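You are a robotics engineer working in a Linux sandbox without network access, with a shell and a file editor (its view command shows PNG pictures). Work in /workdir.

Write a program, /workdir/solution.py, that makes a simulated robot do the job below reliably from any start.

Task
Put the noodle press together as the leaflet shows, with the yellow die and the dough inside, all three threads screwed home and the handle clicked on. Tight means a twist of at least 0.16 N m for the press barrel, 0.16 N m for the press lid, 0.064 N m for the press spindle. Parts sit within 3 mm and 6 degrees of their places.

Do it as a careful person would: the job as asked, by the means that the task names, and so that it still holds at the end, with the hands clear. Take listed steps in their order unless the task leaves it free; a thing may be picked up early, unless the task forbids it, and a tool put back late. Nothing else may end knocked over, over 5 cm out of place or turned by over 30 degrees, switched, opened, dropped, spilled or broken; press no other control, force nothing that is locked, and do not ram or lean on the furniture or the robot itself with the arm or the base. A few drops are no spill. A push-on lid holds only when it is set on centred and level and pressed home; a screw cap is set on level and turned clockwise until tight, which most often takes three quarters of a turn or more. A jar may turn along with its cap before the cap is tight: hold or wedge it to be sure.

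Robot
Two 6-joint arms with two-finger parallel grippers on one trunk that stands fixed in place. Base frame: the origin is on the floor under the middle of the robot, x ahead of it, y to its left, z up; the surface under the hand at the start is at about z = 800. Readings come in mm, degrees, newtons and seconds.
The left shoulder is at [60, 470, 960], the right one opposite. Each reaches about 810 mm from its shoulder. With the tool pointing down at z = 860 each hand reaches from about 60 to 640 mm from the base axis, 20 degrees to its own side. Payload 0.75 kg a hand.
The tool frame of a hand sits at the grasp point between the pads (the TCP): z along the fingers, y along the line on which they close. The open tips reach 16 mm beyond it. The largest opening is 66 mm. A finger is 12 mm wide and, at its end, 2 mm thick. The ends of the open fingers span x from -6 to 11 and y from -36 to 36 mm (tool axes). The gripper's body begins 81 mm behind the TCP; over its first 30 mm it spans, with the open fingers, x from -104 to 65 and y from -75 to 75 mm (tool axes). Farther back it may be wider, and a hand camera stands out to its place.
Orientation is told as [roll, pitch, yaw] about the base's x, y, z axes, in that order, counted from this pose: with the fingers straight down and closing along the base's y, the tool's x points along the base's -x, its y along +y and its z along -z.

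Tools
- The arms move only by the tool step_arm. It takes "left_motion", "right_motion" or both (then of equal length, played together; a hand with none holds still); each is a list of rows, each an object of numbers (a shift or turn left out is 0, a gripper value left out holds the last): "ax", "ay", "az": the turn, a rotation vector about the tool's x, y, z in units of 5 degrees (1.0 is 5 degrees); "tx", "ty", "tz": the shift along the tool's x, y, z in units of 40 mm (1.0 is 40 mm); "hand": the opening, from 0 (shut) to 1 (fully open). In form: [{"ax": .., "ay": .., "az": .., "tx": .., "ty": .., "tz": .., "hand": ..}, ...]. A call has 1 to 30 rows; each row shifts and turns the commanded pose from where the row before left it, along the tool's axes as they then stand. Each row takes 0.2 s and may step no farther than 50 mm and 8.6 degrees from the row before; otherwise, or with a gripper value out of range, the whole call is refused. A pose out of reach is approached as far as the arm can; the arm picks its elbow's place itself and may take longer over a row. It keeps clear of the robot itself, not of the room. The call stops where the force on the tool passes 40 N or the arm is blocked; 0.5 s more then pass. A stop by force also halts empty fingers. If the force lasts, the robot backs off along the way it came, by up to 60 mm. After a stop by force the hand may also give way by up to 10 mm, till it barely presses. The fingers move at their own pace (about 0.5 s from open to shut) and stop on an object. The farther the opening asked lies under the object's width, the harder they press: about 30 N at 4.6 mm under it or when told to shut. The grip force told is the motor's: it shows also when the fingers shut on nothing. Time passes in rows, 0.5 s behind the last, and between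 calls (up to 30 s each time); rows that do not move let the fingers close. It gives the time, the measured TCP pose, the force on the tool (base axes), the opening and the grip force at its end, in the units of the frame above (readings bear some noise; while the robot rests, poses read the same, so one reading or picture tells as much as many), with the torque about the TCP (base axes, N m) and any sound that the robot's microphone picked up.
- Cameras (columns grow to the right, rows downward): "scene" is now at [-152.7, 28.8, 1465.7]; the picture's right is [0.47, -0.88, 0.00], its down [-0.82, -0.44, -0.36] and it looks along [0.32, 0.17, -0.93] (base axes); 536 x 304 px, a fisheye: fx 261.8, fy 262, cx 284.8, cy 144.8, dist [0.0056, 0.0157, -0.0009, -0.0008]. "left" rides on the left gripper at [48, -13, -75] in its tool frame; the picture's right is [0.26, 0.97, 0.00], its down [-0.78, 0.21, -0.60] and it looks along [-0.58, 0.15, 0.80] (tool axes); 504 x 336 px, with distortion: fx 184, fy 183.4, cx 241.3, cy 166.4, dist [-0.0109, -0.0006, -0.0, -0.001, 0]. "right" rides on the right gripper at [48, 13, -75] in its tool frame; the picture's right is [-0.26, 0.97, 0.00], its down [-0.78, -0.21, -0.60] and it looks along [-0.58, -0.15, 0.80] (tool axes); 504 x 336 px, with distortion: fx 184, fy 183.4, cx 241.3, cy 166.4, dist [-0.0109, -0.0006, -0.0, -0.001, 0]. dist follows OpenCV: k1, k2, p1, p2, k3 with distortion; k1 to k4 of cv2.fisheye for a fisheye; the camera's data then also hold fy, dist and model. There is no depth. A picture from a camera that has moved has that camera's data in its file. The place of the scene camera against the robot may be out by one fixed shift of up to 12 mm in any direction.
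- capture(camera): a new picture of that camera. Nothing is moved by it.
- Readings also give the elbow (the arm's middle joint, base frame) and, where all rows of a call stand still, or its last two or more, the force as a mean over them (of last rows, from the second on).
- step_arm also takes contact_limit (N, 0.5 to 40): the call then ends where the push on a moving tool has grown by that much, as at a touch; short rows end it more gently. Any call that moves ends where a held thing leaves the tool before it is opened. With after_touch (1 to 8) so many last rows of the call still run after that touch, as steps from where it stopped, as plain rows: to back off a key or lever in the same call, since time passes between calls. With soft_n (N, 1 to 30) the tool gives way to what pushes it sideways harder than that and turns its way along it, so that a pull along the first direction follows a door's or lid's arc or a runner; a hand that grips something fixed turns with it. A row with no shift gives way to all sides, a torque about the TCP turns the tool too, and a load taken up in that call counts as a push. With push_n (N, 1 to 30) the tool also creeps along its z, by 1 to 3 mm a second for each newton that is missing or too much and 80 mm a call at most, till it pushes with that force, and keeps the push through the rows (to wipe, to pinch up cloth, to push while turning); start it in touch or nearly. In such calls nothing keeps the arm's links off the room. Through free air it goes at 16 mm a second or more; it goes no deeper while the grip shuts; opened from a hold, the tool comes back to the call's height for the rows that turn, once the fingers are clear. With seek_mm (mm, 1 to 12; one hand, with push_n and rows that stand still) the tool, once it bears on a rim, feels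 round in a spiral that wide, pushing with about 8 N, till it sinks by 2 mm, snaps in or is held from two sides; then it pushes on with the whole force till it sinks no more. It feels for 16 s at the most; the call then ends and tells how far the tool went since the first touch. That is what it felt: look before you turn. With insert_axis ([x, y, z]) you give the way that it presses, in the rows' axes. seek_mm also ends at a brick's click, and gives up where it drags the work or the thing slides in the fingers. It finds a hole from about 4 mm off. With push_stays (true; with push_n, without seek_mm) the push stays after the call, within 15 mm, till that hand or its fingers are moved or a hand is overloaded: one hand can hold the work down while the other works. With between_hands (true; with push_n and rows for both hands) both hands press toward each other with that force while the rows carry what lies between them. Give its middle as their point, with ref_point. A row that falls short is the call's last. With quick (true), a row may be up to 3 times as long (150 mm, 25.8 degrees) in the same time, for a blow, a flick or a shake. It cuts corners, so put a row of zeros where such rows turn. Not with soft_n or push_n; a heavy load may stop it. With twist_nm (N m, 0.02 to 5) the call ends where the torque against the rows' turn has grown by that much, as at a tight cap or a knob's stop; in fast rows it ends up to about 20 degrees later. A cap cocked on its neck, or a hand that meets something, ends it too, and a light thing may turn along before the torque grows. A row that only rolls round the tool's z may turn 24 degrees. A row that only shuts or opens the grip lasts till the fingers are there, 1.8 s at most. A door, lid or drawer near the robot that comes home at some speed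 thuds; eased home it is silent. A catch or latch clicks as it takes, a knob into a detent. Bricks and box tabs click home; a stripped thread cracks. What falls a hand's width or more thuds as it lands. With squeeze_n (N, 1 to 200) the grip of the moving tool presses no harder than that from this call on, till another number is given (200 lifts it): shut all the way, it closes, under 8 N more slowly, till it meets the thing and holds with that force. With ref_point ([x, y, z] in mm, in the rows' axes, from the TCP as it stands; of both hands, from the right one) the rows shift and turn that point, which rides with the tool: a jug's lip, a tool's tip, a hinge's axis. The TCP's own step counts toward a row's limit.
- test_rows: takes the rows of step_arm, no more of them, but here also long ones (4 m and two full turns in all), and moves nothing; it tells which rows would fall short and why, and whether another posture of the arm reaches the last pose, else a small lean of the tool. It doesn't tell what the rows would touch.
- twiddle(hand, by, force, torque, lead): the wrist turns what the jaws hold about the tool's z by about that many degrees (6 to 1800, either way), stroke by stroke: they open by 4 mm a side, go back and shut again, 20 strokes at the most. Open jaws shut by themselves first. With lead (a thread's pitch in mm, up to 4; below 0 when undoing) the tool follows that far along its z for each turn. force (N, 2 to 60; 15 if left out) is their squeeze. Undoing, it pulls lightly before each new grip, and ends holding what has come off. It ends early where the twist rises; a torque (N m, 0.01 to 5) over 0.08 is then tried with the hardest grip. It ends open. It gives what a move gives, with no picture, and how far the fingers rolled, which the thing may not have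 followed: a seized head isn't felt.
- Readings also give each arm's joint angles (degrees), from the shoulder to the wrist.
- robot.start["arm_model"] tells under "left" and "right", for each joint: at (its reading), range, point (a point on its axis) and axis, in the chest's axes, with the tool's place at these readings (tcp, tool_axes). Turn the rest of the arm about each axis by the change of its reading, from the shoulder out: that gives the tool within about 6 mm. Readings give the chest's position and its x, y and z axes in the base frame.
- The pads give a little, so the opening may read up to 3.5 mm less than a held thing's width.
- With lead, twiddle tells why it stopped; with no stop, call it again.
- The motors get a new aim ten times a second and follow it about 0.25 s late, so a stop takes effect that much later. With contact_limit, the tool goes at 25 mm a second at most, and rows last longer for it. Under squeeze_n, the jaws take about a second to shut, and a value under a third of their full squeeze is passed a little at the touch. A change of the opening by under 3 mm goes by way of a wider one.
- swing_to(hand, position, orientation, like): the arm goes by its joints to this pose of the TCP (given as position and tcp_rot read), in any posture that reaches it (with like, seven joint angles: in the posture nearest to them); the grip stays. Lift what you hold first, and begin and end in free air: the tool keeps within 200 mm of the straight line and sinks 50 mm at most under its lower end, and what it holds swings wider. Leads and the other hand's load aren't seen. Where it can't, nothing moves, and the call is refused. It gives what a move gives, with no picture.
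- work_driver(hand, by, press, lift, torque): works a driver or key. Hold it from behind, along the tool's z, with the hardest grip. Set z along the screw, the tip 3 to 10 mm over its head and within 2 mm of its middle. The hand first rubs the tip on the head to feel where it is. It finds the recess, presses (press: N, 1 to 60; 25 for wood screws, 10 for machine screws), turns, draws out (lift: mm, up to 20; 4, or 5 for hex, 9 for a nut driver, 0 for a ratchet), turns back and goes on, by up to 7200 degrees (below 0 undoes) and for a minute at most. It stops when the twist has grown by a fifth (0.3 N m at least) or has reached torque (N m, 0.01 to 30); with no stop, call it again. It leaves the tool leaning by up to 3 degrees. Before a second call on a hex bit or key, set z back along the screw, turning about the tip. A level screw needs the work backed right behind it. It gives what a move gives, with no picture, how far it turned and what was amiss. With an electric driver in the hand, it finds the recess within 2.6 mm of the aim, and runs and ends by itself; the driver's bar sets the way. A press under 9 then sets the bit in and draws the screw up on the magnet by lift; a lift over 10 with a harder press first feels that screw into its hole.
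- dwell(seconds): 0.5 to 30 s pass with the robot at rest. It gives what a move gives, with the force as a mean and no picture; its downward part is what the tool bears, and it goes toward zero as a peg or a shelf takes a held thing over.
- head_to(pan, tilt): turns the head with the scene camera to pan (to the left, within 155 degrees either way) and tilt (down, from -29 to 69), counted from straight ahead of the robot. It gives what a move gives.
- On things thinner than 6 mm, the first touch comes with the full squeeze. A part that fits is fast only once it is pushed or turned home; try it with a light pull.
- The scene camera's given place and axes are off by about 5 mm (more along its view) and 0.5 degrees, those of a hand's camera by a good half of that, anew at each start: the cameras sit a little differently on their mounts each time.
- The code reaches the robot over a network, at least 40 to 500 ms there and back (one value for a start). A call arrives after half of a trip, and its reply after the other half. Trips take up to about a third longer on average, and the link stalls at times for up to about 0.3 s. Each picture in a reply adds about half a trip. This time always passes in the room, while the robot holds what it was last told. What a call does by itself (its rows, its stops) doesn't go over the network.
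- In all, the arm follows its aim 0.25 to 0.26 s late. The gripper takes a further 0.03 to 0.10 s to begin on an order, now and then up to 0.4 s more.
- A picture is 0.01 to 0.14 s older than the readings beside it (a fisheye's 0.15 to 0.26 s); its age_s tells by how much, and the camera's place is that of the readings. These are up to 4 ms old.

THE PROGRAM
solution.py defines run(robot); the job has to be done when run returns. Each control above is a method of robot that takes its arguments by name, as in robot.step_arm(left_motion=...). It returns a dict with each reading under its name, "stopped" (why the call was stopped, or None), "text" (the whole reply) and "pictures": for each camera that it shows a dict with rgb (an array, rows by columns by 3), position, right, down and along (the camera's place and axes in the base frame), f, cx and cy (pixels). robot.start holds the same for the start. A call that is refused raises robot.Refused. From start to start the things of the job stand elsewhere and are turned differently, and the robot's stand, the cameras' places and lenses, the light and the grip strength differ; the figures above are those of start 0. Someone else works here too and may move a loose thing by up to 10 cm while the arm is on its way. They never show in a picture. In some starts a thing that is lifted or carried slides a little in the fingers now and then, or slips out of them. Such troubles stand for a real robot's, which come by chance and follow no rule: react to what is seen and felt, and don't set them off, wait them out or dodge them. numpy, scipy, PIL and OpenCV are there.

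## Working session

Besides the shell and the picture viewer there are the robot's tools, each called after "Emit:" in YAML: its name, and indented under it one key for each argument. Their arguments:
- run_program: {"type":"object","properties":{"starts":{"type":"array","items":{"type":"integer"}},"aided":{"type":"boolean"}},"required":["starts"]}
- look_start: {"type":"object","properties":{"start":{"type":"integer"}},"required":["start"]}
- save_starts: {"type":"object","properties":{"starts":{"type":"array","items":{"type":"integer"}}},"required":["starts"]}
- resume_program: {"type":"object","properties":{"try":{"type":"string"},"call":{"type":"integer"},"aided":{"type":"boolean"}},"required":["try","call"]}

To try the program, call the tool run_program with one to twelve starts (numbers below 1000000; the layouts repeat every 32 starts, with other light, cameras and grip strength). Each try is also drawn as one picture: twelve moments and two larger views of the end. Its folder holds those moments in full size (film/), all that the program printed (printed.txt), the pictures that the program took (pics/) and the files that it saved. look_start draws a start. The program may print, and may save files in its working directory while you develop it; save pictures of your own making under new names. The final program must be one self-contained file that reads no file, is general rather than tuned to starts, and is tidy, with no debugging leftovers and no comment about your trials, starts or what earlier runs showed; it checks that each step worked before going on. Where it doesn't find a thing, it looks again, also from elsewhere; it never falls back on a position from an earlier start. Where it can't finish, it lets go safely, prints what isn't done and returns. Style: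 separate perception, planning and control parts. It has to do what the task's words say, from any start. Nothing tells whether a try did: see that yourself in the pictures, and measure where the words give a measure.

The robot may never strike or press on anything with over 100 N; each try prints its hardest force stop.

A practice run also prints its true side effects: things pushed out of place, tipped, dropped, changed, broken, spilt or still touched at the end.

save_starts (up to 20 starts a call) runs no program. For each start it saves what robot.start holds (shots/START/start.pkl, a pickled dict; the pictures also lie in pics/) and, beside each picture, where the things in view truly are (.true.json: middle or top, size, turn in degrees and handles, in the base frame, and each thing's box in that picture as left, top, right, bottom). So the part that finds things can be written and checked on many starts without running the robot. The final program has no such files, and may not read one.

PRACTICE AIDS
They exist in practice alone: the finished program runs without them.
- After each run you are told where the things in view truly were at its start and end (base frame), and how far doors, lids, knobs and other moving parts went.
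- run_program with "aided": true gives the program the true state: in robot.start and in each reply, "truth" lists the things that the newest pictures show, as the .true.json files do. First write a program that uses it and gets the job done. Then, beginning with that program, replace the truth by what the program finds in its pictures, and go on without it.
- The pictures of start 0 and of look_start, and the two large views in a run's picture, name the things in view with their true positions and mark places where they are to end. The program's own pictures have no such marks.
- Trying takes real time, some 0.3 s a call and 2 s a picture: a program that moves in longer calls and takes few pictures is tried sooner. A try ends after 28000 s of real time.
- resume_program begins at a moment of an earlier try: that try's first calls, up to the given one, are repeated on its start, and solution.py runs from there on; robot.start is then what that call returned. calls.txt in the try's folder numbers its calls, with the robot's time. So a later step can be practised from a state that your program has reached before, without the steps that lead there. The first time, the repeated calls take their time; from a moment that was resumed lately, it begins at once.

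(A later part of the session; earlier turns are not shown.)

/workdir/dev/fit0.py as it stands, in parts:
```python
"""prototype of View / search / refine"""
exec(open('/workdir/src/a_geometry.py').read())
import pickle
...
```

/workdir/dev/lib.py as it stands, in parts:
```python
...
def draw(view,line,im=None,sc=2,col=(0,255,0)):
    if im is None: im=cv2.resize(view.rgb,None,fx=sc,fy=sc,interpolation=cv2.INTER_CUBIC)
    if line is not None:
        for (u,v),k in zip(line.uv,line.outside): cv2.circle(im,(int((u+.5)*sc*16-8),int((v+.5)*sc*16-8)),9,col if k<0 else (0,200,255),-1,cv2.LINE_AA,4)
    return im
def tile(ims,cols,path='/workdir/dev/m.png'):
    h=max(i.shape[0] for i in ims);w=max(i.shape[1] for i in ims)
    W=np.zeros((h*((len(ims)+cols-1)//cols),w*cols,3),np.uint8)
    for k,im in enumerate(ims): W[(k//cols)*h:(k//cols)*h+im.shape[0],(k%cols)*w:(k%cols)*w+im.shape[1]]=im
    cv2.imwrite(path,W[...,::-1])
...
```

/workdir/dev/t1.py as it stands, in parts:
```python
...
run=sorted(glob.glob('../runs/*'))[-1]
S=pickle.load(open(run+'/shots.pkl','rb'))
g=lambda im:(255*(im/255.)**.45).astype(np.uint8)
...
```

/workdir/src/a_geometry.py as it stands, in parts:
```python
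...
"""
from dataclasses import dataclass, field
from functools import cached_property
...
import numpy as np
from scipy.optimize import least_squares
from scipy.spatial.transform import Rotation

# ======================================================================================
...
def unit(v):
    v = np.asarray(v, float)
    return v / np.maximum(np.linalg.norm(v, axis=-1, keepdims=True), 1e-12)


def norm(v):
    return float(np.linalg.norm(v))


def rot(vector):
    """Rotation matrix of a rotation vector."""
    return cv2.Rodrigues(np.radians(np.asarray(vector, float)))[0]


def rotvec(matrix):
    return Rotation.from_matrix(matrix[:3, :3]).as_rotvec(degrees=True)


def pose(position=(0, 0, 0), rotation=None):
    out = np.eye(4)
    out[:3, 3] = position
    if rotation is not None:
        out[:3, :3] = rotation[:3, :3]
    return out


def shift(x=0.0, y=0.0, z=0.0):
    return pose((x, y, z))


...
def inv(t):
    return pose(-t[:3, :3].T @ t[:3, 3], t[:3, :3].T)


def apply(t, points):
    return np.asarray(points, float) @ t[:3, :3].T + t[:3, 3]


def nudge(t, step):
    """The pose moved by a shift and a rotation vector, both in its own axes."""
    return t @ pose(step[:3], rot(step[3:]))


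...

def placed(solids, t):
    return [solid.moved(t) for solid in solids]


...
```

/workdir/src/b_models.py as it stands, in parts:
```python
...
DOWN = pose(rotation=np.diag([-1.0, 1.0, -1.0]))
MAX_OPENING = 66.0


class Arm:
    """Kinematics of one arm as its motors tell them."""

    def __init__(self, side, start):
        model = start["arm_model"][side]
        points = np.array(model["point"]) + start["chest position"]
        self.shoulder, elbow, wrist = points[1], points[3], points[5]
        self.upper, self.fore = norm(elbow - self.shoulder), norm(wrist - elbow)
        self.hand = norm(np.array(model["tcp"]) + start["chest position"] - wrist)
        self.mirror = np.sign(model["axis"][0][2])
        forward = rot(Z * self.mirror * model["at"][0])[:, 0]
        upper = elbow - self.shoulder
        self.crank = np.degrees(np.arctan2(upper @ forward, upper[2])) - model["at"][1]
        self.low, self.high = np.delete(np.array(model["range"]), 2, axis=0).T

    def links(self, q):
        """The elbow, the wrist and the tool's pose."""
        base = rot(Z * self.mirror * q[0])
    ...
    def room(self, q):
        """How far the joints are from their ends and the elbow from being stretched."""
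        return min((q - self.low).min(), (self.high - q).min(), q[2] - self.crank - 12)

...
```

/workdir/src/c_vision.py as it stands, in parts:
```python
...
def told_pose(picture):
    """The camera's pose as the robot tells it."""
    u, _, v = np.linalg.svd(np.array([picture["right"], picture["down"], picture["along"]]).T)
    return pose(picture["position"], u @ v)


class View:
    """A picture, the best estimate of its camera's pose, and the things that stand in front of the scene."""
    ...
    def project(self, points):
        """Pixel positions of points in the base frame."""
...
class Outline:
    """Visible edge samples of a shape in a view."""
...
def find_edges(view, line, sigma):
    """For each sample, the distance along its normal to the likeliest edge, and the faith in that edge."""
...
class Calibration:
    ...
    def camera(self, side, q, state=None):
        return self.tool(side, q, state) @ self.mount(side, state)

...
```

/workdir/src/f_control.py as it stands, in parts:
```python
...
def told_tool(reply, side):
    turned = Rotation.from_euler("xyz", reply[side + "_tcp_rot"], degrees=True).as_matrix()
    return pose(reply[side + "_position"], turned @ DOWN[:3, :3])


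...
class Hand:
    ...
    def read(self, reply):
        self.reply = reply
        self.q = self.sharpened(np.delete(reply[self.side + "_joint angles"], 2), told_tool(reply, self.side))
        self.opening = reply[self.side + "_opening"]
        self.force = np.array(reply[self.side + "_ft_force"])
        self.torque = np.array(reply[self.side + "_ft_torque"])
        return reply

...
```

Emit:
run_program:
  starts: [13]
  aided: true

```text
start 13: the program ran to its end; ended at 87 s after 58 calls; force stops 0; side effects: none; picture: runs/011_start13/film.png
truly, at the start (base frame, mm): noodle press stand middle [343.0, 189.0, 841.0], turned 6.0 degrees; yellow noodle die middle [213.0, 371.0, 813.0], turned 96.0 degrees; dough log middle [345.0, 385.0, 835.0], turned 81.0 degrees; press piston middle [330.0, 569.0, 817.0], turned -12.0 degrees; press barrel middle [243.0, -44.0, 860.0], turned 65.0 degrees; press lid middle [501.0, 100.0, 816.0], turned 18.0 degrees; press spindle middle [239.0, 74.0, 846.0], turned -150.0 degrees; press handle middle [273.0, -184.0, 826.0], turned 52.0 degrees; blue noodle die middle [277.0, 360.0, 818.0], turned -87.0 degrees; carton flap middle [702.0, -490.0, 824.0], turned to 0.0 degrees (shut 0.0, open 170.0); white draining board middle [319.0, 437.0, 805.0], turned -87.0 degrees; full tissue pack middle [661.0, -296.0, 836.0]; green noodle die middle [270.0, 510.0, 818.0], turned -87.0 degrees; noodle press leaflet middle [540.0, 535.0, 933.0], turned -90.0 degrees; food bag carton middle [780.0, -439.0, 826.0], turned -147.0 degrees
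truly, at the end (base frame, mm): noodle press stand middle [343.0, 189.0, 841.0], turned 6.0 degrees; yellow noodle die middle [213.0, 371.0, 813.0], turned 96.0 degrees; dough log middle [345.0, 385.0, 835.0], turned 81.0 degrees; press piston middle [330.0, 569.0, 817.0], turned -12.0 degrees; press barrel middle [243.0, -44.0, 860.0], turned 65.0 degrees; press lid middle [501.0, 100.0, 816.0], turned 18.0 degrees; press spindle middle [239.0, 74.0, 846.0], turned -150.0 degrees; press handle middle [273.0, -184.0, 826.0], turned 52.0 degrees; blue noodle die middle [277.0, 360.0, 818.0], turned -87.0 degrees; white draining board middle [319.0, 437.0, 805.0], turned -87.0 degrees; green noodle die middle [270.0, 510.0, 818.0], turned -87.0 degrees; white draining board middle [325.0, -75.0, 820.0], turned -90.0 degrees; large folded baking paper sheet middle [532.0, 125.0, 800.0], its own corners [[453.0, -55.0, 800.0], [453.0, -55.0, 800.0], [452.0, 305.0, 800.0], [452.0, 305.0, 800.0]], 52% lying open; noodle press leaflet middle [540.0, 535.0, 933.0], turned -90.0 degrees; kettle switch middle [653.0, 333.0, 838.0], turned to 0.0 degrees (shut 0.0, open 14.0); unwrapped baking paper roll middle [665.0, -115.0, 825.0], turned 0.0 degrees
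truly, parts that move: carton flap turns from 0 (shut) to 170 (open) degrees: 0 at the start, 0 to 0 on the way, 0 at the end; kettle switch turns from 0 (shut) to 14 (open) degrees: 0 at the start, 0 to 0 on the way, 0 at the end; kitchen scale tare button slides from 0 (shut) to 2 (open) mm: -0 at the start, -0 to -0 on the way, -0 at the end
checkpoint a13 011_start13 58
```

```bash
cd /workdir; grep -v '^  #' runs/011_start13/log.txt | cut -c1-200 | tail -50; cat > dev/show.py <<'EOF'
import sys; sys.path.insert(0,'/workdir/dev')
from lib import *
run=sys.argv[1]; run=glob.glob(f'/workdir/runs/{run}*')[0]
S=pickle.load(open(run+'/shots.pkl','rb'))
idx=eval(sys.argv[2]) if len(sys.argv)>2 else range(len(S))
cols=int(sys.argv[3]) if len(sys.argv)>3 else 3; sc=float(sys.argv[4]) if len(sys.argv)>4 else 1
crop=eval(sys.argv[5]) if len(sys.argv)>5 else None
ims=[]
for i in idx:
    im=S[i]['pic']['rgb']
    if crop: im=im[crop[1]:crop[3],crop[0]:crop[2]]
    im=(255*(im/255.)**.75).astype(np.uint8)
    im=cv2.resize(im,None,fx=sc,fy=sc,interpolation=cv2.INTER_CUBIC); cv2.putText(im,f"{i%len(S)} #{S[i]['n']} {S[i].get('tag','')}",(3,12),0,.45,(0,255,255),1); ims.append(im)
tile(ims,cols); print(len(S))
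EOF
python dev/show.py 011 'range(-9,0)' 3
```

```text
{'left': array([ 48.22, -13.28, -74.96, -31.04, -23.97,  72.48]), 'right': array([ 48.64,  12.78, -74.57, -25.65, -33.44, 100.86])}
err [-0.16  0.14  1.95 -0.11  0.45 -0.07] dq [ 0.04  0.43 -0.16 -0.12  0.18  0.16]
stand 0.78 0.83 True pre [-13.71  -3.85  -6.28  -3.63   3.53   6.39] post [-0.05  0.08 -0.09 -0.31 -0.14  0.06]
err [ 1.24 -0.63 -0.24 -0.02  0.22 -0.24] dq [-0.04 -0.15  0.16 -0.22  0.05  0.25]
stand 0.77 0.98 True pre [-0.33 -0.74 -2.13  0.54  0.18 -0.14] post [ 0.   -0.07 -0.48  0.09  0.05 -0.08]
err [ 0.36  0.14 -1.44 -0.04 -0.27 -0.08] dq [-0.03  0.19 -0.55  0.09  0.62  0.04]
stand 0.79 0.87 True pre [-0.68 -0.57 -0.5   0.53  0.22  0.09] post [-0.06 -0.06 -0.21  0.18  0.09  0.06]
err [-1.6  -0.83  3.21  0.28 -0.12  0.5 ] dq [-0.17  0.15  0.43 -0.09 -0.88 -0.65]
stand 0.7 0.87 True pre [ 0.1   0.04  0.6  -0.31  0.21 -0.12] post [ 0.03 -0.    0.44 -0.18  0.14 -0.08]
err [-1.51  2.53 -1.63 -0.1  -0.54 -0.24] dq [ 0.   -0.58  0.32 -0.56  0.23  0.45]
stand 0.78 0.65 True pre [-5.1  -2.85  2.89  0.75  1.1  -0.64] post [-1.13 -0.76  1.13  0.88  1.09 -0.12]
err [-0.5  -0.93  2.21  0.08 -0.05  0.14] dq [ 0.38  0.23  0.14  0.22 -0.43 -0.14]
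stand 0.7 0.88 True pre [ 1.86  0.54  0.74 -0.58 -0.09 -0.16] post [ 0.68  0.18 -0.12 -0.36  0.08 -0.26]
err [ 0.61  0.25  0.75 -0.11  0.56  0.02] dq [ 0.02  0.28 -0.21 -0.11  0.5   0.02]
stand 0.77 0.89 True pre [-0.05  0.91 -0.76 -0.55 -0.06  0.04] post [ 0.    0.67 -0.64 -0.48 -0.04  0.03]
[  0.72   1.21  -0.91  -3.59   1.81  -4.92  -0.1   -0.01  -1.96  -1.14   3.77   0.1    0.15   0.23   0.     0.     0.     0.     0.     0.     0.1    0.33   0.     0.
   0.     0.     0.     0.   342.43 189.59   5.98] 
 [0.09 0.26 0.57 0.06 0.12 0.48 0.03 0.15 0.57 0.58 0.54 0.13 0.23 0.29 1.5  1.5  1.5  3.   3.   3.   0.08 0.2  2.5  2.5  3.   0.35 0.35 0.35 0.48 0.48 0.34]
err [ 3.42  0.95 -1.77  0.39  0.15 -0.23] dq [-0.43 -0.59  0.13  0.41  0.54 -0.18]
err [ 4.49  0.16  3.68  0.24  0.8  -0.65] dq [ 0.13  0.47  0.05 -0.73  0.27  0.09]
stand 0.75 0.81 True pre [  5.74 -23.9  -35.97  -0.77   7.55  -5.36] post [ 0.11 -0.02  0.02 -0.02  0.18  0.15]
err [ 2.47 -4.23 -0.21  0.15  0.01  0.44] dq [-0.47  0.25 -0.11  0.21  0.06 -0.1 ]
stand 0.79 0.9 True pre [-3.1   4.1   0.22 -0.22  0.92  0.94] post [ 0.19  0.35 -0.15 -0.1   0.34  0.25]
err [ 1.33 -0.91 -0.41  0.21 -0.23 -0.24] dq [ 0.11 -0.25  0.67 -0.78 -0.2   0.58]
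stand 0.75 0.84 True pre [ 1.73  0.72  1.34 -0.12  0.57  1.13] post [-0.42 -0.13  0.46 -0.23  0.42  0.46]
err [-0.54 -6.45  2.82  0.59  0.19  0.46] dq [-0.34  0.3   0.48  0.8  -0.18 -0.51]
stand 0.78 0.93 True pre [ 2.74 -0.28 -0.26  0.24  0.09  0.4 ] post [ 0.51  0.29 -0.4   0.31  0.03  0.32]
err [ 4.26  0.23 -2.69  0.01  0.34  0.13] dq [ 0.1  -0.28 -0.36  0.14  0.31  0.06]
stand 0.79 1.0 True pre [-1.95  0.13  0.58  0.86  0.52  0.92] post [-0.5  -0.3   0.57  0.6   0.27  0.51]
err [ 0.68  3.34  3.81 -0.3  -0.24 -0.11] dq [-0.08  0.55  0.03  1.43 -0.34 -1.54]
stand 0.75 0.9 True pre [ 0.6   0.23 -0.51  0.68 -0.12 -0.59] post [ 0.38  0.32 -0.43  0.55 -0.1  -0.52]
[  0.69   1.28  -1.02  -3.57   1.84  -4.08  -0.11  -0.    -2.59  -1.3    3.68   0.07   0.25   0.3    2.19  -0.27  -0.84  -4.04  -2.48  -3.51   0.06   0.15   0.75  -1.73
  -7.9   -0.09   0.12  -0.   342.65 189.51   6.9 ] 
 [0.09 0.26 0.57 0.06 0.12 0.41 0.03 0.15 0.54 0.58 0.54 0.13 0.22 0.29 0.04 0.36 0.7  0.09 0.18 0.4  0.03 0.14 0.69 0.89 1.13 0.13 0.23 0.29 0.47 0.47 0.18]
err [-1.19  1.69 -0.42 -0.27 -0.44 -0.43] dq [ 0.11 -0.05  0.13 -0.44 -0.51  0.02]
err [-3.05 -0.85  2.46  0.27 -0.17  0.07] dq [-0.09  0.79 -0.19  0.3  -0.78 -0.33]
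err [-2.28 -0.27 -1.36  0.37 -0.92  0.13] dq [-0.11 -0.53  0.07 -0.25 -0.52 -0.09]
err [ 0.67 -0.41  0.46  0.86  0.56 -0.48] dq [-0.09  0.74 -0.43 -0.03  0.73  0.41]
err [ 0.63  2.48 -0.71 -0.42  0.61  0.73] dq [ 0.53 -0.21 -0.   -0.11 -0.52 -0.13]
TRUTH die [213.0, 371.0, 813.0] yaw 96.0 tilt 23 [796.0, 829.0]
TRUTH stand [343.0, 189.0, 841.0] yaw 6.0 tilt 0 [800.0, 882.0]
CHECKPOINT a13 58
24
```

View /workdir/dev/m.png

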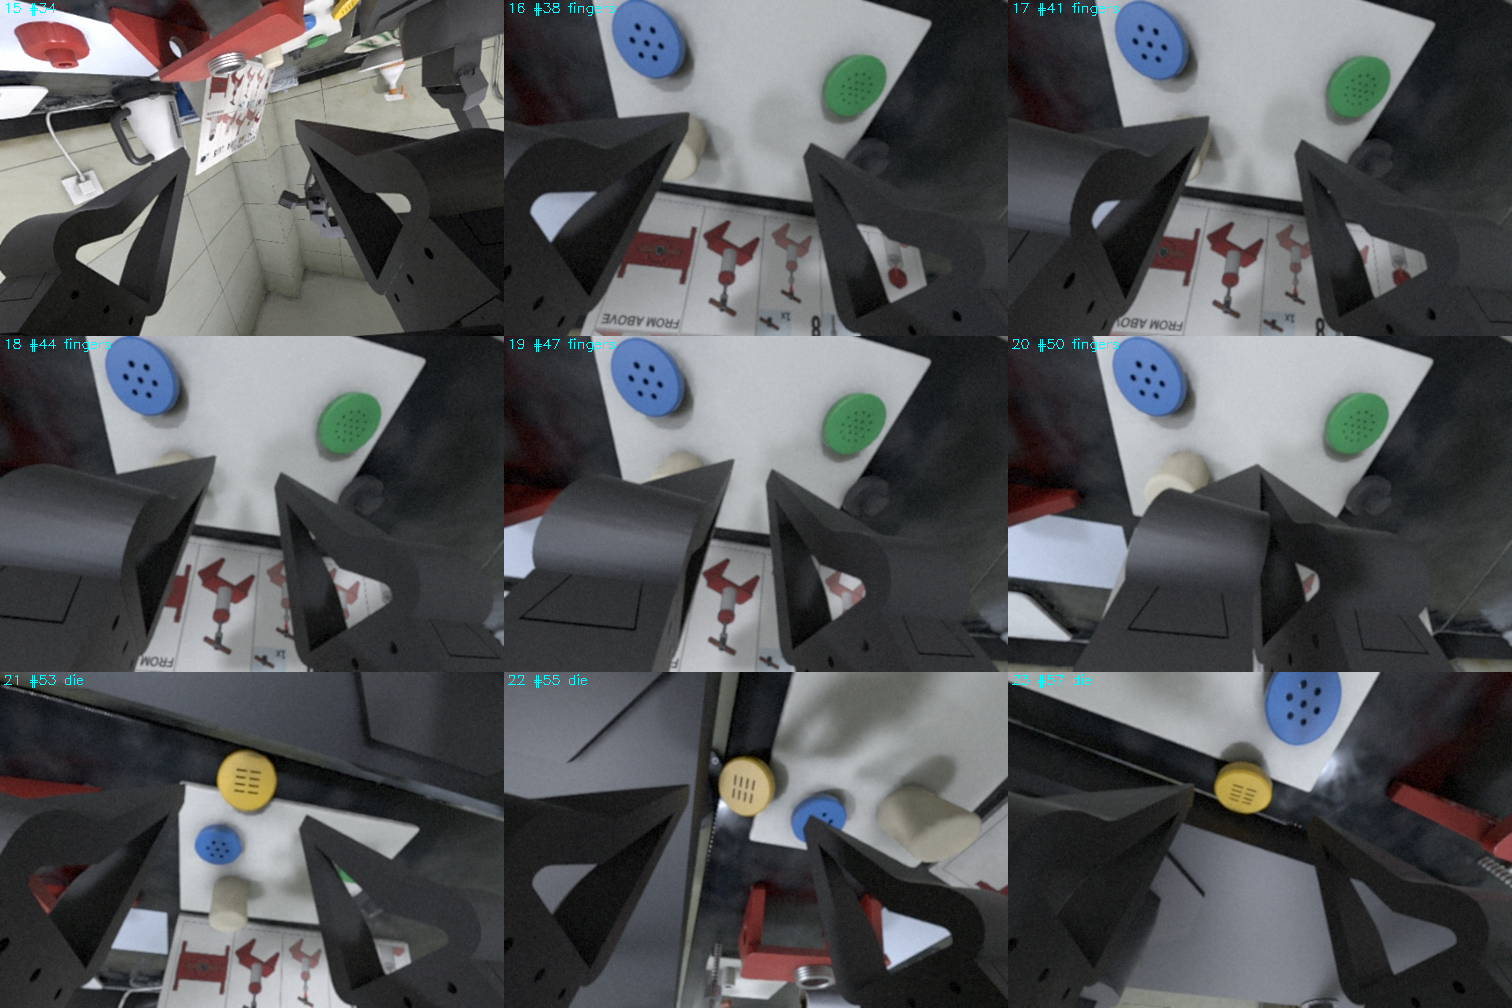

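```bash
cd /workdir; python dev/show.py 011 '[15,16,18,20]' 2 2.4 '(90,90,420,336)'
```

```text
24
```

View /workdir/dev/m.png

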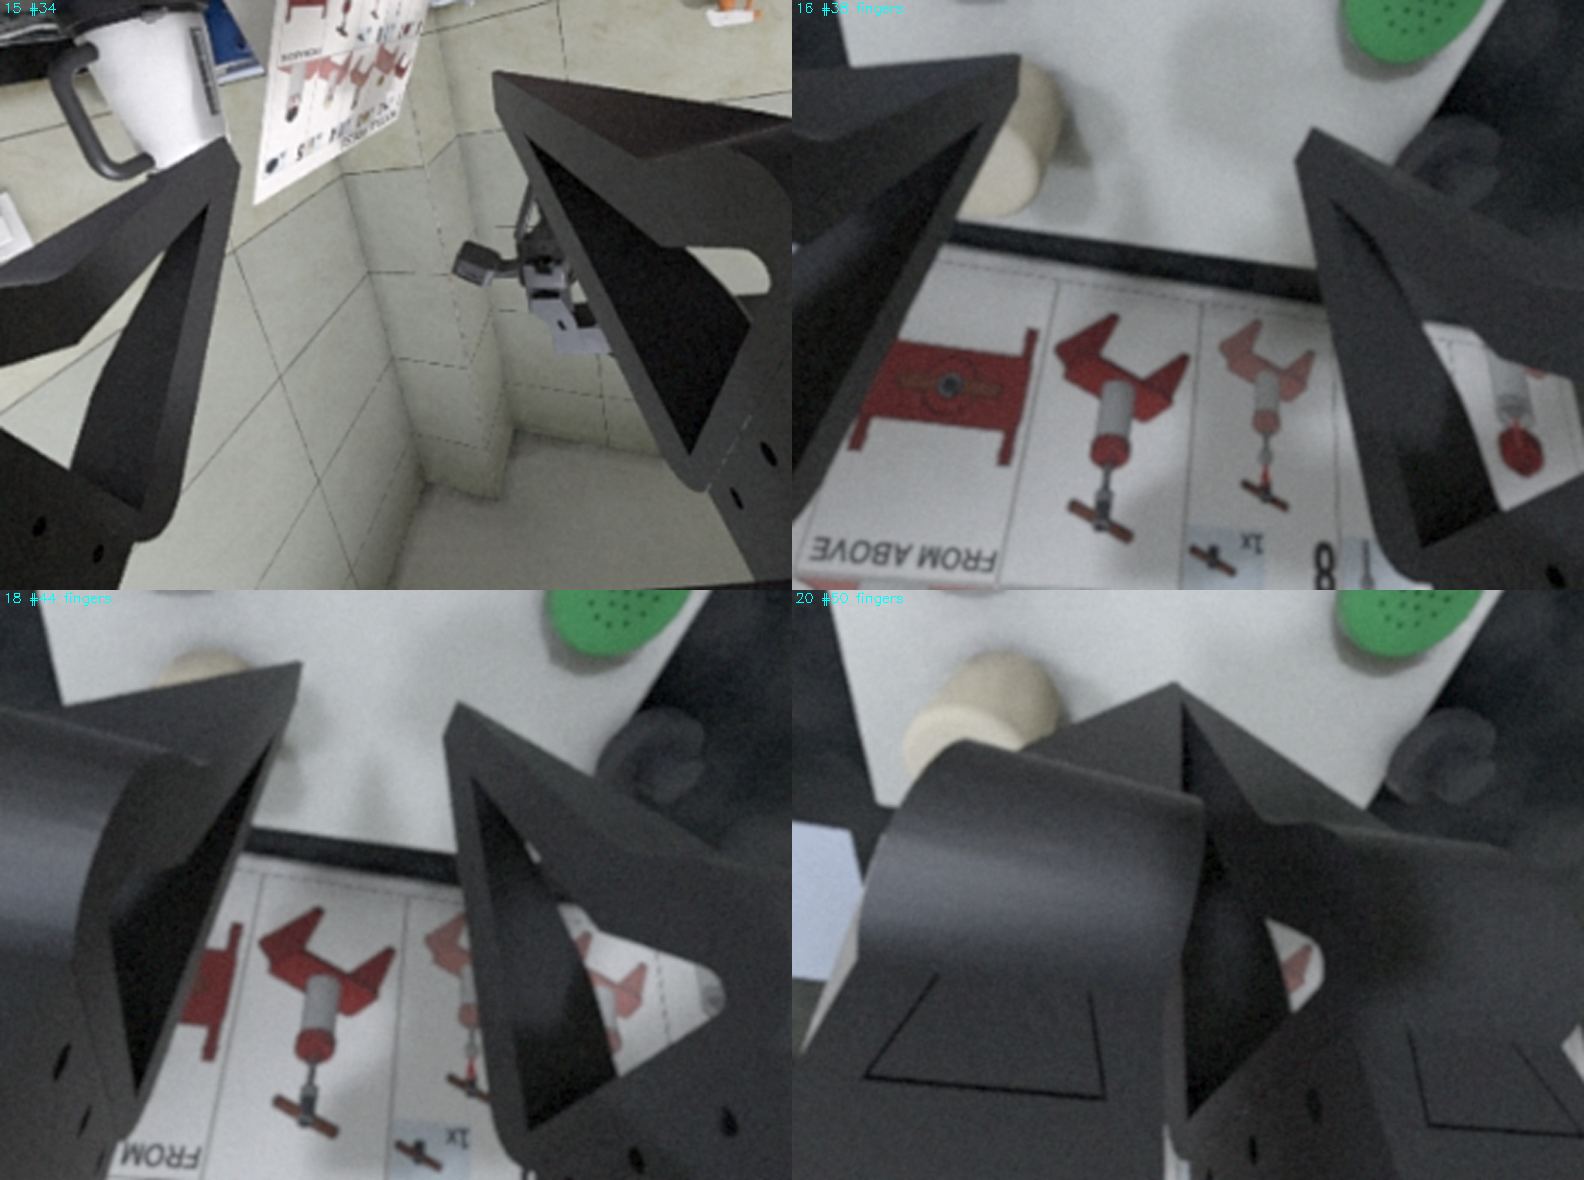

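```bash
cd /workdir; cat > dev/fing.py <<'EOF'
import sys; sys.path.insert(0,'/workdir/dev')
from lib import *
S=pickle.load(open('/workdir/runs/011_start13/shots.pkl','rb'))
ck=pickle.load(open('/workdir/dev/ck/a13.pkl','rb'))
M=ck['mounts']
v=View(S[16]['pic'],nudge(M['left'],ck['state'][8:14]))
def tri(a,b,h):
    f=lambda p:np.r_[v.project(np.array([p[0],-h-p[1],p[2]]))-a,v.project(np.array([p[0],h+p[1],p[2]]))-b]
    return least_squares(lambda p:f([p[0],0,p[1]]),[0,16])
for a,b in (((185,112.9),(307.1,142.9)),((183.8,129.6),(299.6,156.7))):
    r=tri(np.array(a)-.3,np.array(b)-.3,S[16]['opening']/2); print(r.x,r.fun)
groups=[('left',M['left'],[(S[i]['pic'],S[i]['opening']) for i in range(16,20)]),('right',M['right'],[(S[15]['pic'],S[15]['opening'])])]
for k in range(32):
    st=pickle.load(open(f'/workdir/shots/{k}/start.pkl','rb'))
    for h in('left','right'):
        p=st['pictures'][h]; groups.append((h,inv(told_tool(st,h))@told_pose(p),[(p,st[h+'_opening'])]))
mm=np.array([[*g[1][:3,3],*rotvec(g[1])] for g in groups[2:]]); print(mm[::2].mean(0),mm[::2].std(0),mm[1::2].mean(0),mm[1::2].std(0))
pickle.dump(groups,open('/workdir/dev/fing.pkl','wb'))
def px(x,y): return np.array([90+(x%792)/2.4-.3,90+(y%590)/2.4-.3])
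def line_fit(P,obs,z):
    def f(p):
        out=[]
        for h,s,uv in obs:
            a=v.project(np.array([P[0],s*h,P[1]])); b=v.project(np.array([P[0]*.5+p[0]*.5,s*(h+p[1]*.5),P[1]*.5+z*.5])); d=unit(b-a); out.append(d[0]*(uv-a)[1]-d[1]*(uv-a)[0])
        return out
    r=least_squares(f,[0,5]); print(r.x,r.fun)
h16,h18=S[16]['opening']/2,S[18]['opening']/2
line_fit((-5,17),[(h16,-1,px(793,510)),(h16,1,px(1375,530)),(h18,-1,px(140,1110)),(h18,1,px(497,1120))],-50)
line_fit((6,17),[(h16,-1,px(793,70)),(h16,1,px(1395,172)),(h18,-1,px(65,705)),(h18,1,px(595,775))],-30)
EOF
python dev/fing.py
```

```text
[ 7.85 18.  ] [ 1.56  0.56  0.78 -0.1 ]
[-1.62 18.22] [ 1.36  0.65  0.73 -0.25]
[ 48.06 -12.74 -74.74 -31.14 -23.98  72.44] [0.55 0.48 0.55 0.06 0.06 0.05] [ 48.13  12.72 -74.65 -25.67 -33.37 100.8 ] [0.38 0.3  0.35 0.07 0.06 0.06]
[-30.73   9.4 ] [ 3.19  0.9  -1.97  1.05]
[20.59 15.86] [ 0.1   0.31 -0.04 -0.06]
```

```bash
cd /workdir; cat > dev/fing2.py <<'EOF'
import sys; sys.path.insert(0,'/workdir/dev')
from lib import *
groups=pickle.load(open('/workdir/dev/fing.pkl','rb'))
NOM={'left':pose([48.1,-12.73,-74.7],rot([-31.14,-23.98,72.44])),'right':pose([48.1,12.73,-74.7],rot([-25.67,-33.37,100.8]))}
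G=np.array([7,0,17.5, -3,0,17.5, -26,5.5, 20.6,15.9])
def segs(G,h):
    P1,P2=G[:3],G[3:6]; B=np.array([G[6],G[7],-50]); C=np.array([G[8],G[9],-30]); out=[]
    for a,b,t in ((P1,P2,np.linspace(.2,.8,6)),(P2,B,np.linspace(.06,.7,24)),(P1,C,np.linspace(.06,.5,16))):
        for s in(-1,1):
            f=lambda p:(p+[0,h,0])*[1,s,1]
            out.append((f(a)+(f(b)-f(a))*t[:,None],np.tile(unit(f(b)-f(a)),(len(t),1))))
    return np.vstack([o[0] for o in out]),np.vstack([o[1] for o in out])
views=[[(View(p,NOM[g[0]]),o/2) for p,o in g[2]] for g in groups]
E=np.zeros((len(groups),6)); prior=np.diag(1/np.array([2.5,2.5,4.5,.3,.3,.3])**2)
def lin(k,sig):
    rows=[];rhs=[];ws=[]
    for v,h in views[k]:
        v.camera=nudge(NOM[groups[k][0]],E[k]); P,T=segs(G,h); uv=v.project(P); n=unit((v.project(P+.1*T)-uv)[:,::-1]*[1,-1])
        line=Outline(P,uv,n,0,0,1); err,faith=find_edges(v,line,sig)
        J=[]
        for j in range(10): J.append(((v.project(segs(G+.01*np.eye(10)[j],h)[0])-uv)*n).sum(1)/.01)
        for j in range(6):
            v.camera=nudge(NOM[groups[k][0]],E[k]+.01*np.eye(6)[j]); J.append(((v.project(P)-uv)*n).sum(1)/.01)
        v.camera=nudge(NOM[groups[k][0]],E[k])
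        rows.append(np.array(J).T); rhs.append(err); ws.append(faith**2/(1.5*sig)**2)
    return np.vstack(rows),np.concatenate(rhs),np.concatenate(ws)
for it,sig in enumerate([6,6,5,4,4,3,3,2,2,1.5,1.5,1,1,1,.8,.8,.8]):
    N=10+6*len(groups); A=np.zeros((N,N)); b=np.zeros(N); A[:10,:10]+=np.eye(10)*(1e3 if it<4 else .1); rms=[]
    for k in range(len(groups)):
        J,e,w=lin(k,sig); idx=np.r_[:10,10+6*k:16+6*k]; A[np.ix_(idx,idx)]+=J.T@(J*w[:,None]); b[idx]+=J.T@(w*e)
        A[np.ix_(idx[10:],idx[10:])]+=prior; b[idx[10:]]-=prior@E[k]; rms.append((np.sqrt((w*e*e).sum()/w.sum()),w.mean()*(1.5*sig)**2))
    d=np.linalg.solve(A,b); G=G+d[:10]; E=E+d[10:].reshape(-1,6)
    print(sig,G,np.median(rms,0))
print(E[:2],E.mean(0),E.std(0)); print(np.array(rms).T)
ims=[]
for k,j in ((0,0),(0,2),(1,0),(2,0),(3,0),(5,0)):
    v,h=views[k][j]; P,T=segs(G,h); im=draw(v,Outline(P,v.project(P),0,0,-np.ones(len(P)),1),sc=2); ims.append(im[160:600,240:800])
tile(ims,3)
EOF
python dev/fing2.py
```

```text
6 [  7.01   0.    17.5   -3.    -0.01  17.5  -26.     5.5   20.6   15.9 ] [2.98 0.68]
6 [  7.02  -0.    17.51  -3.    -0.01  17.5  -26.     5.5   20.6   15.9 ] [2.05 0.71]
5 [  7.02  -0.    17.51  -3.01  -0.02  17.5  -26.     5.5   20.6   15.9 ] [1.54 0.69]
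4 [  7.03  -0.    17.51  -3.    -0.02  17.5  -26.     5.51  20.59  15.9 ] [1.25 0.67]
4 [  8.35  -0.24  16.99  -2.19  -0.24  16.62 -25.94   6.19  19.46  18.09] [1.14 0.67]
3 [  8.29  -0.03  17.23  -1.92  -0.3   16.05 -25.98   6.5   18.44  20.55] [0.89 0.65]
3 [  8.33  -0.02  17.11  -1.84  -0.33  15.9  -25.88   6.5   17.83  22.22] [0.75 0.65]
2 [  8.19   0.18  17.35  -1.9   -0.13  16.21 -25.88   6.62  17.33  23.56] [0.58 0.63]
2 [  8.17   0.2   17.34  -1.88  -0.12  16.21 -25.92   6.64  17.06  24.33] [0.46 0.63]
1.5 [  8.15   0.3   17.43  -1.87  -0.03  16.42 -25.92   6.66  16.8   24.75] [0.38 0.62]
1.5 [  8.15   0.3   17.42  -1.86  -0.03  16.42 -25.94   6.68  16.68  25.01] [0.36 0.62]
1 [  8.11   0.39  17.57  -1.89   0.07  16.69 -25.96   6.7   16.66  24.76] [0.31 0.6 ]
1 [  8.12   0.38  17.53  -1.88   0.07  16.71 -25.89   6.66  16.58  24.88] [0.28 0.6 ]
1 [  8.11   0.39  17.55  -1.89   0.07  16.7  -25.89   6.67  16.59  24.86] [0.28 0.6 ]
0.8 [  8.06   0.45  17.69  -1.93   0.12  16.85 -25.91   6.68  16.68  24.47] [0.26 0.59]
0.8 [  8.05   0.45  17.69  -1.93   0.11  16.81 -25.86   6.66  16.67  24.48] [0.26 0.59]
0.8 [  8.04   0.47  17.72  -1.93   0.12  16.81 -25.88   6.67  16.68  24.46] [0.26 0.59]
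[[-2.1  -0.69  1.89 -0.02  0.03  0.05]
 [ 1.02 -1.84 -7.76 -0.02  0.01 -0.03]] [ 0.16 -0.04 -0.09  0.01  0.03  0.04] [1.52 1.78 3.7  0.07 0.06 0.17]
[[0.26 0.24 0.28 0.29 0.22 0.29 0.23 0.29 0.22 0.27 0.27 0.32 0.27 0.37 0.23 0.34 0.27 0.32 0.22 0.46 0.32 0.34 0.21 0.22 0.2  0.22 0.22 0.45 0.24 0.23 0.27 0.25 0.21
  0.28 0.21 0.24 0.37 0.22 0.41 0.27 0.21 0.27 0.2  0.29 0.21 0.33 0.3  0.23 0.19 0.25 0.25 0.24 0.2  0.28 0.25 0.27 0.29 0.27 0.21 0.29 0.2  0.36 0.24 0.29 0.23 0.23]
 [0.7  0.75 0.62 0.29 0.72 0.46 0.67 0.57 0.69 0.3  0.61 0.55 0.7  0.26 0.63 0.58 0.63 0.59 0.68 0.37 0.62 0.55 0.7  0.48 0.55 0.59 0.69 0.42 0.71 0.35 0.53 0.5  0.69
  0.57 0.67 0.61 0.58 0.44 0.51 0.53 0.71 0.49 0.73 0.51 0.74 0.49 0.58 0.55 0.57 0.7  0.71 0.63 0.53 0.46 0.76 0.59 0.64 0.51 0.66 0.48 0.69 0.53 0.74 0.48 0.72 0.5 ]]
```

View /workdir/dev/m.png

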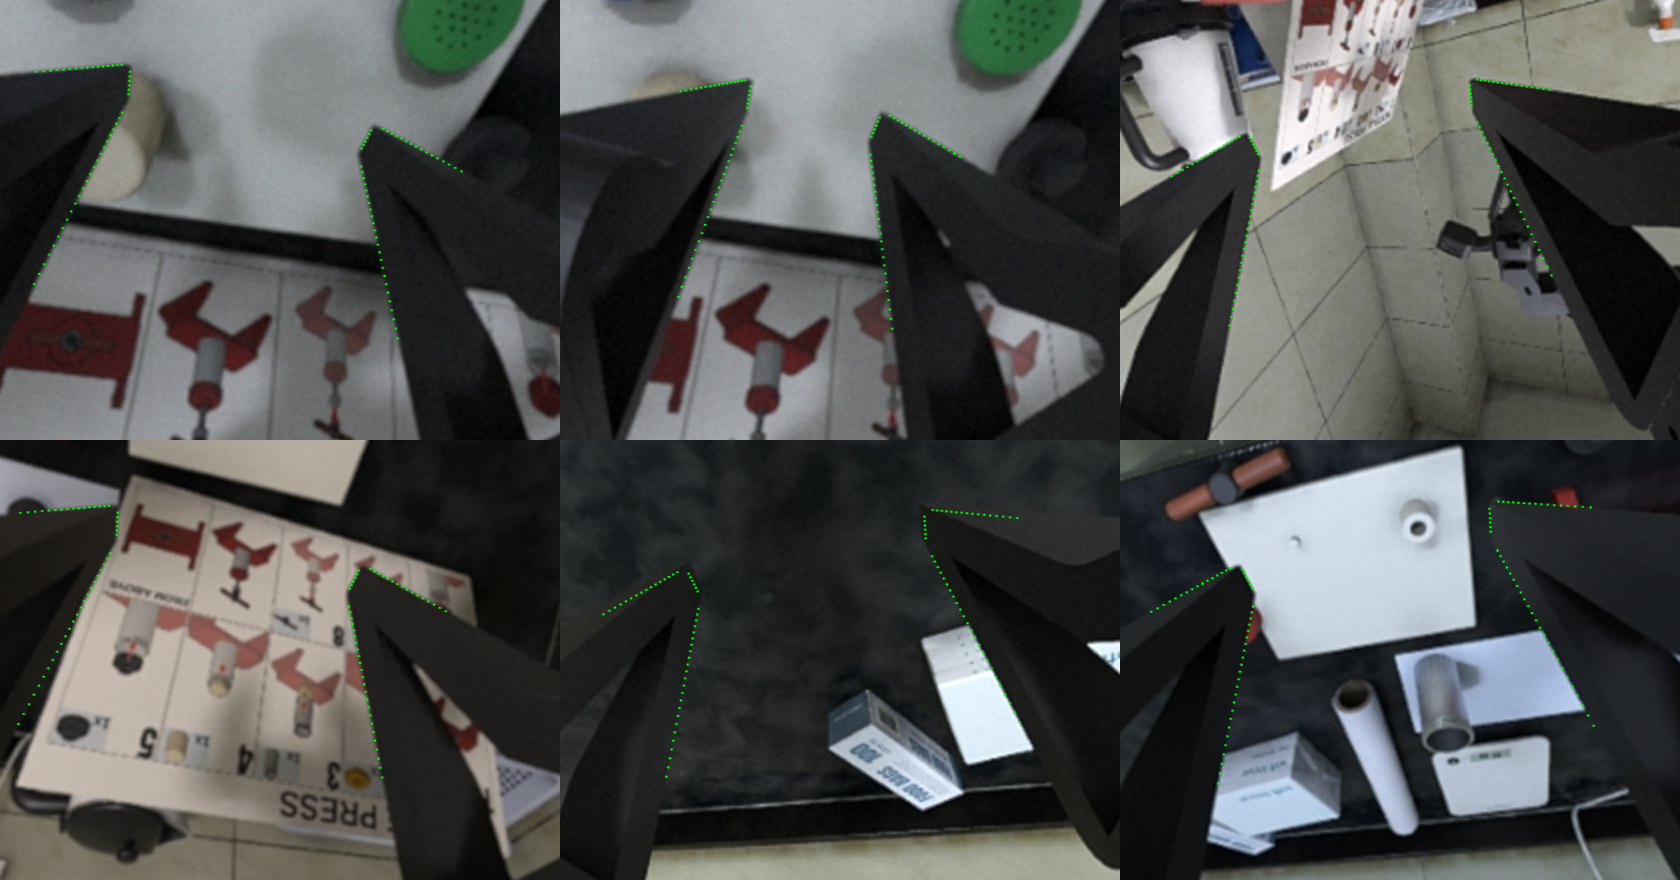

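```bash
cd /workdir; python - <<'EOF'
import re
p='src/a_geometry.py'; s=open(p).read()
s=s.replace("from scipy.optimize import least_squares\n","from scipy.optimize import least_squares\nfrom scipy.spatial import ConvexHull\n")
s=s.replace('''def placed(solids, t):''','''class Hull:
    """The convex hull of some points."""

    def __init__(self, corners):
        self.corners = np.array(corners, float)
        hull = ConvexHull(self.corners)
        self.faces = hull.simplices
        self.planes = np.unique(hull.equations.round(5), axis=0)

    def entry(self, eye, points, margin=0.0):
        slope = (points - eye) @ self.planes[:, :3].T
        slope[np.abs(slope) < 1e-9] = 1e-9
        cross = (margin - self.planes @ np.r_[eye, 1]) / slope
        near = np.where(slope < 0, cross, 0).max(1).clip(0)
        return np.where(near < np.where(slope > 0, cross, np.inf).min(1), near, np.inf)

    def distance(self, points):
        return (points @ self.planes[:, :3].T + self.planes[:, 3]).max(1)

    def skin(self, spacing):
        points = [self.corners]
        for face in self.corners[self.faces]:
            count = int(np.ceil(np.linalg.norm(face - np.roll(face, 1, 0), axis=1).max() / spacing))
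            shares = [(i, j, count - i - j) for i in range(count + 1) for j in range(count + 1 - i)]
            points.append(np.array(shares) / count @ face)
        points = np.vstack(points)
        return points[np.sort(np.unique(np.round(points / spacing), axis=0, return_index=True)[1])]

    def moved(self, t):
        other = copy(self)
        other.corners, other.planes = apply(t, self.corners), self.planes @ inv(t)
        return other


def box(x0, x1, y0, y1, z0, z1):
    return Hull([(x, y, z) for x in (x0, x1) for y in (y0, y1) for z in (z0, z1)])


def placed(solids, t):''')
s=s.replace("from dataclasses import","from copy import copy\nfrom dataclasses import")
open(p,'w').write(s)
p='src/b_models.py'; s=open(p).read()
s=s.replace('''MAX_OPENING = 66.0
''','''MAX_OPENING = 66.0

# One finger in the tool's frame, with y counted from its inner face, and the rest of the gripper.
FINGER = [Hull([(8, 0.3, 17.5), (-2, 0.1, 17), (8, 2.3, 16), (-2, 2.3, 16), (17, 24, -30), (18, 4, -30),
                (-26, 6.5, -50), (-22, 22, -50), (17, 30, -50), (18, 6, -50)]),
          Hull([(18, 4, -29), (18, 25, -29), (32, 5, -36), (32, 26, -36), (38, 6, -47), (38, 27, -47),
                (36, 6, -62), (36, 27, -62), (28, 8, -80), (28, 30, -80), (-25, 6.5, -50), (-22, 26, -50),
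                (-18, 10, -80), (-18, 30, -80)])]
PALM = [box(-40, 32, -76, 76, -125, -76), box(-113, -40, -24, 24, -150, -88), box(32, 72, -28, 28, -125, -70),
        box(-32, 45, -35, 35, -215, -125)]
# The three edges of a finger that its camera sees against the room.
FINGER_EDGES = [((6.0, 0.4, 17.5), (0.1, 0.2, 17.0), 6), ((-3.4, 0.5, 12.8), (-18.7, 4.7, -30.0), 24),
                ((8.6, 1.9, 14.9), (12.4, 12.5, -6.1), 16)]
MIRROR = np.diag([1.0, -1.0, 1.0, 1.0])


def fingers(opening):
    one = placed(FINGER, shift(y=max(opening, 0) / 2))
    return one + placed(one, MIRROR)
''')
open(p,'w').write(s)
EOF
cat >> dev/lib.py <<'EOF'
def wire(view,hulls,im,sc,col=(0,255,0)):
    for H in hulls:
        P=H.skin(3); P=P[(P-view.eye)@view.camera[:3,2]>3]
        uv=(view.project(P)+.5)*sc-.5
        cv2.polylines(im,[cv2.convexHull(np.clip(uv,-3000,3000).astype(np.int32))],True,col,1,cv2.LINE_AA)
    return im
def big(view,sc=2,g=.7): return cv2.resize((255*(view.rgb/255.)**g).astype(np.uint8),None,fx=sc,fy=sc,interpolation=cv2.INTER_CUBIC)
EOF
cat > dev/t2.py <<'EOF'
import sys; sys.path.insert(0,'/workdir/dev')
from lib import *
NOM={'left':pose([48.1,-12.73,-74.7],rot([-31.14,-23.98,72.44])),'right':pose([48.1,12.73,-74.7],rot([-25.67,-33.37,100.8]))}
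S=pickle.load(open('/workdir/runs/011_start13/shots.pkl','rb')); ims=[]
for i in(15,18,20):
    s=S[i]; v=View(s['pic'],nudge(NOM[s['cam']],np.array([-2.1,-.69,1.89,0,0,0] if s['cam']=='left' else [1.02,-1.84,-7.76,0,0,0])))
    ims.append(wire(v,fingers(s['opening']),big(v,1.1),1.1))
S=pickle.load(open('/workdir/runs/009_start9/shots.pkl','rb'))
for s,o in zip(S[-4:-1],(66,66,66)):
    v=View(s['pic'],s['camera']); ims.append(wire(v,placed(fingers(o)+PALM,s['other']),big(v,2),2)[0:370*1+100,200:200+554])
tile(ims,3)
EOF
python dev/t2.py
```

```text
(no output)
```

View /workdir/dev/m.png

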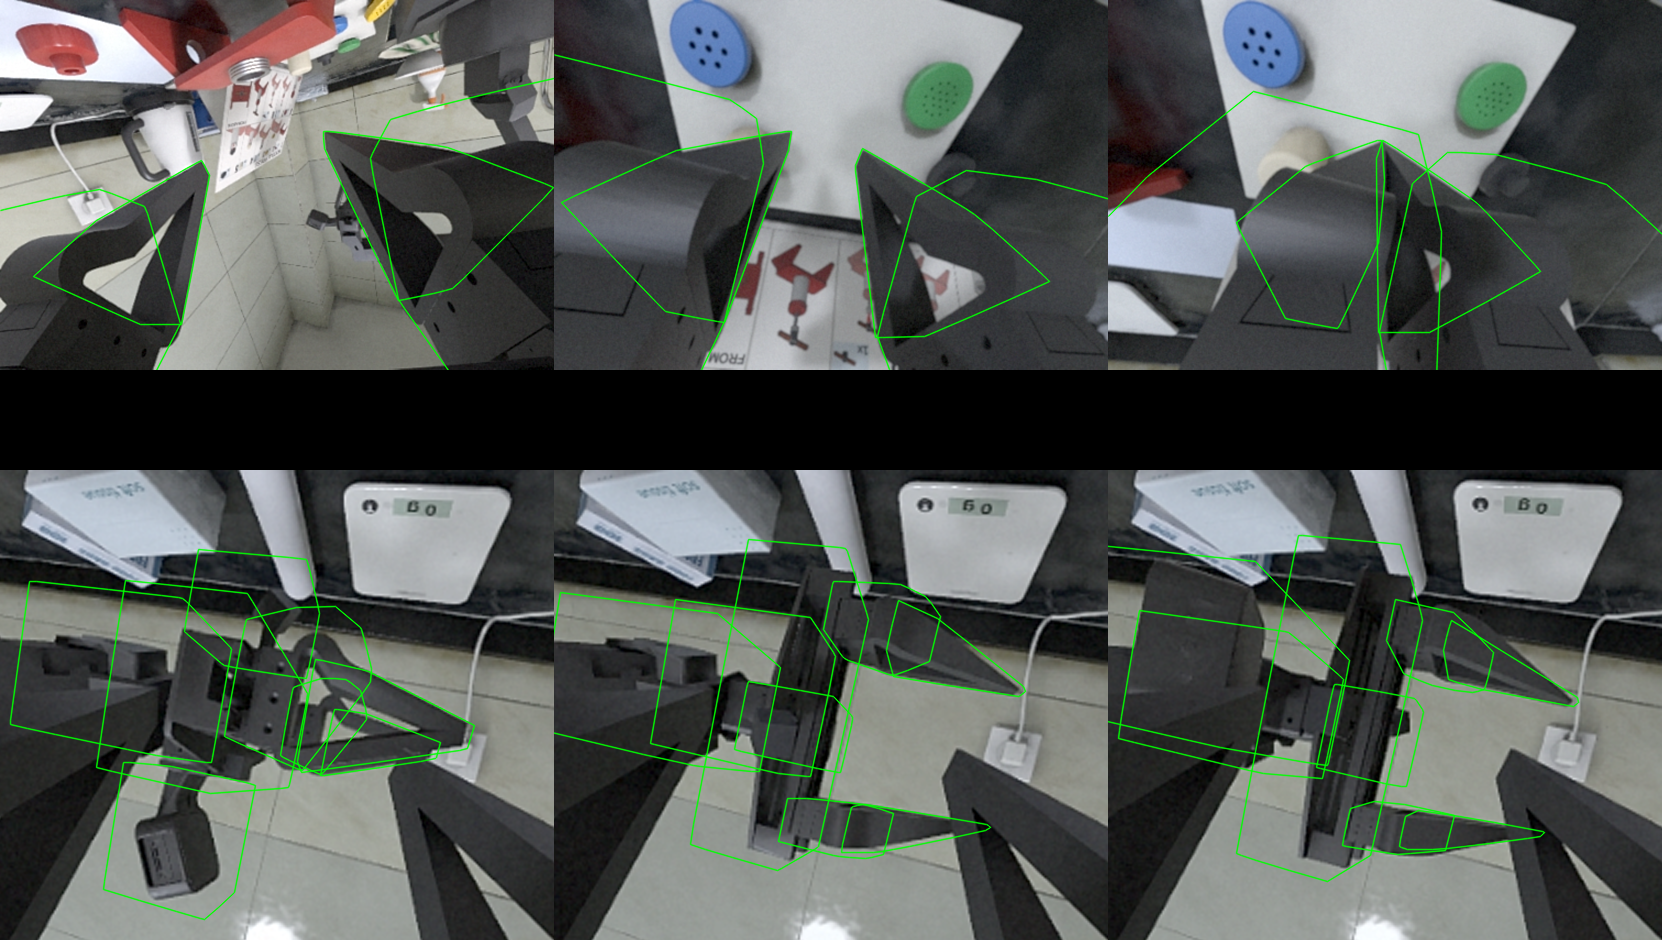

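```bash
cd /workdir; python - <<'EOF'
p='src/b_models.py'; s=open(p).read()
a=s.index("          Hull([(18, 4, -29)"); b=s.index("PALM =")
s=s[:a]+'''          Hull([(17, 4, -30), (17, 24, -30), (25, 5, -39), (25, 25, -39), (29, 6, -47), (29, 26, -47),
                (29, 6, -56), (29, 26, -56), (24, 8, -80), (24, 30, -80), (-25, 6.5, -50), (-22, 26, -50),
                (-18, 10, -80), (-18, 30, -80)])]
'''+s[b:]
s=s.replace("box(-40, 32, -76, 76, -125, -76), box(-113, -40, -24, 24, -150, -88), box(32, 72, -28, 28, -125, -70)","box(-32, 30, -75, 75, -115, -78), box(-108, -32, -24, 24, -148, -90), box(30, 68, -28, 28, -115, -70)").replace("box(-32, 45, -35, 35, -215, -125)","box(-30, 45, -35, 35, -215, -115)")
open(p,'w').write(s)
EOF
python dev/t2.py
```

```text
(no output)
```

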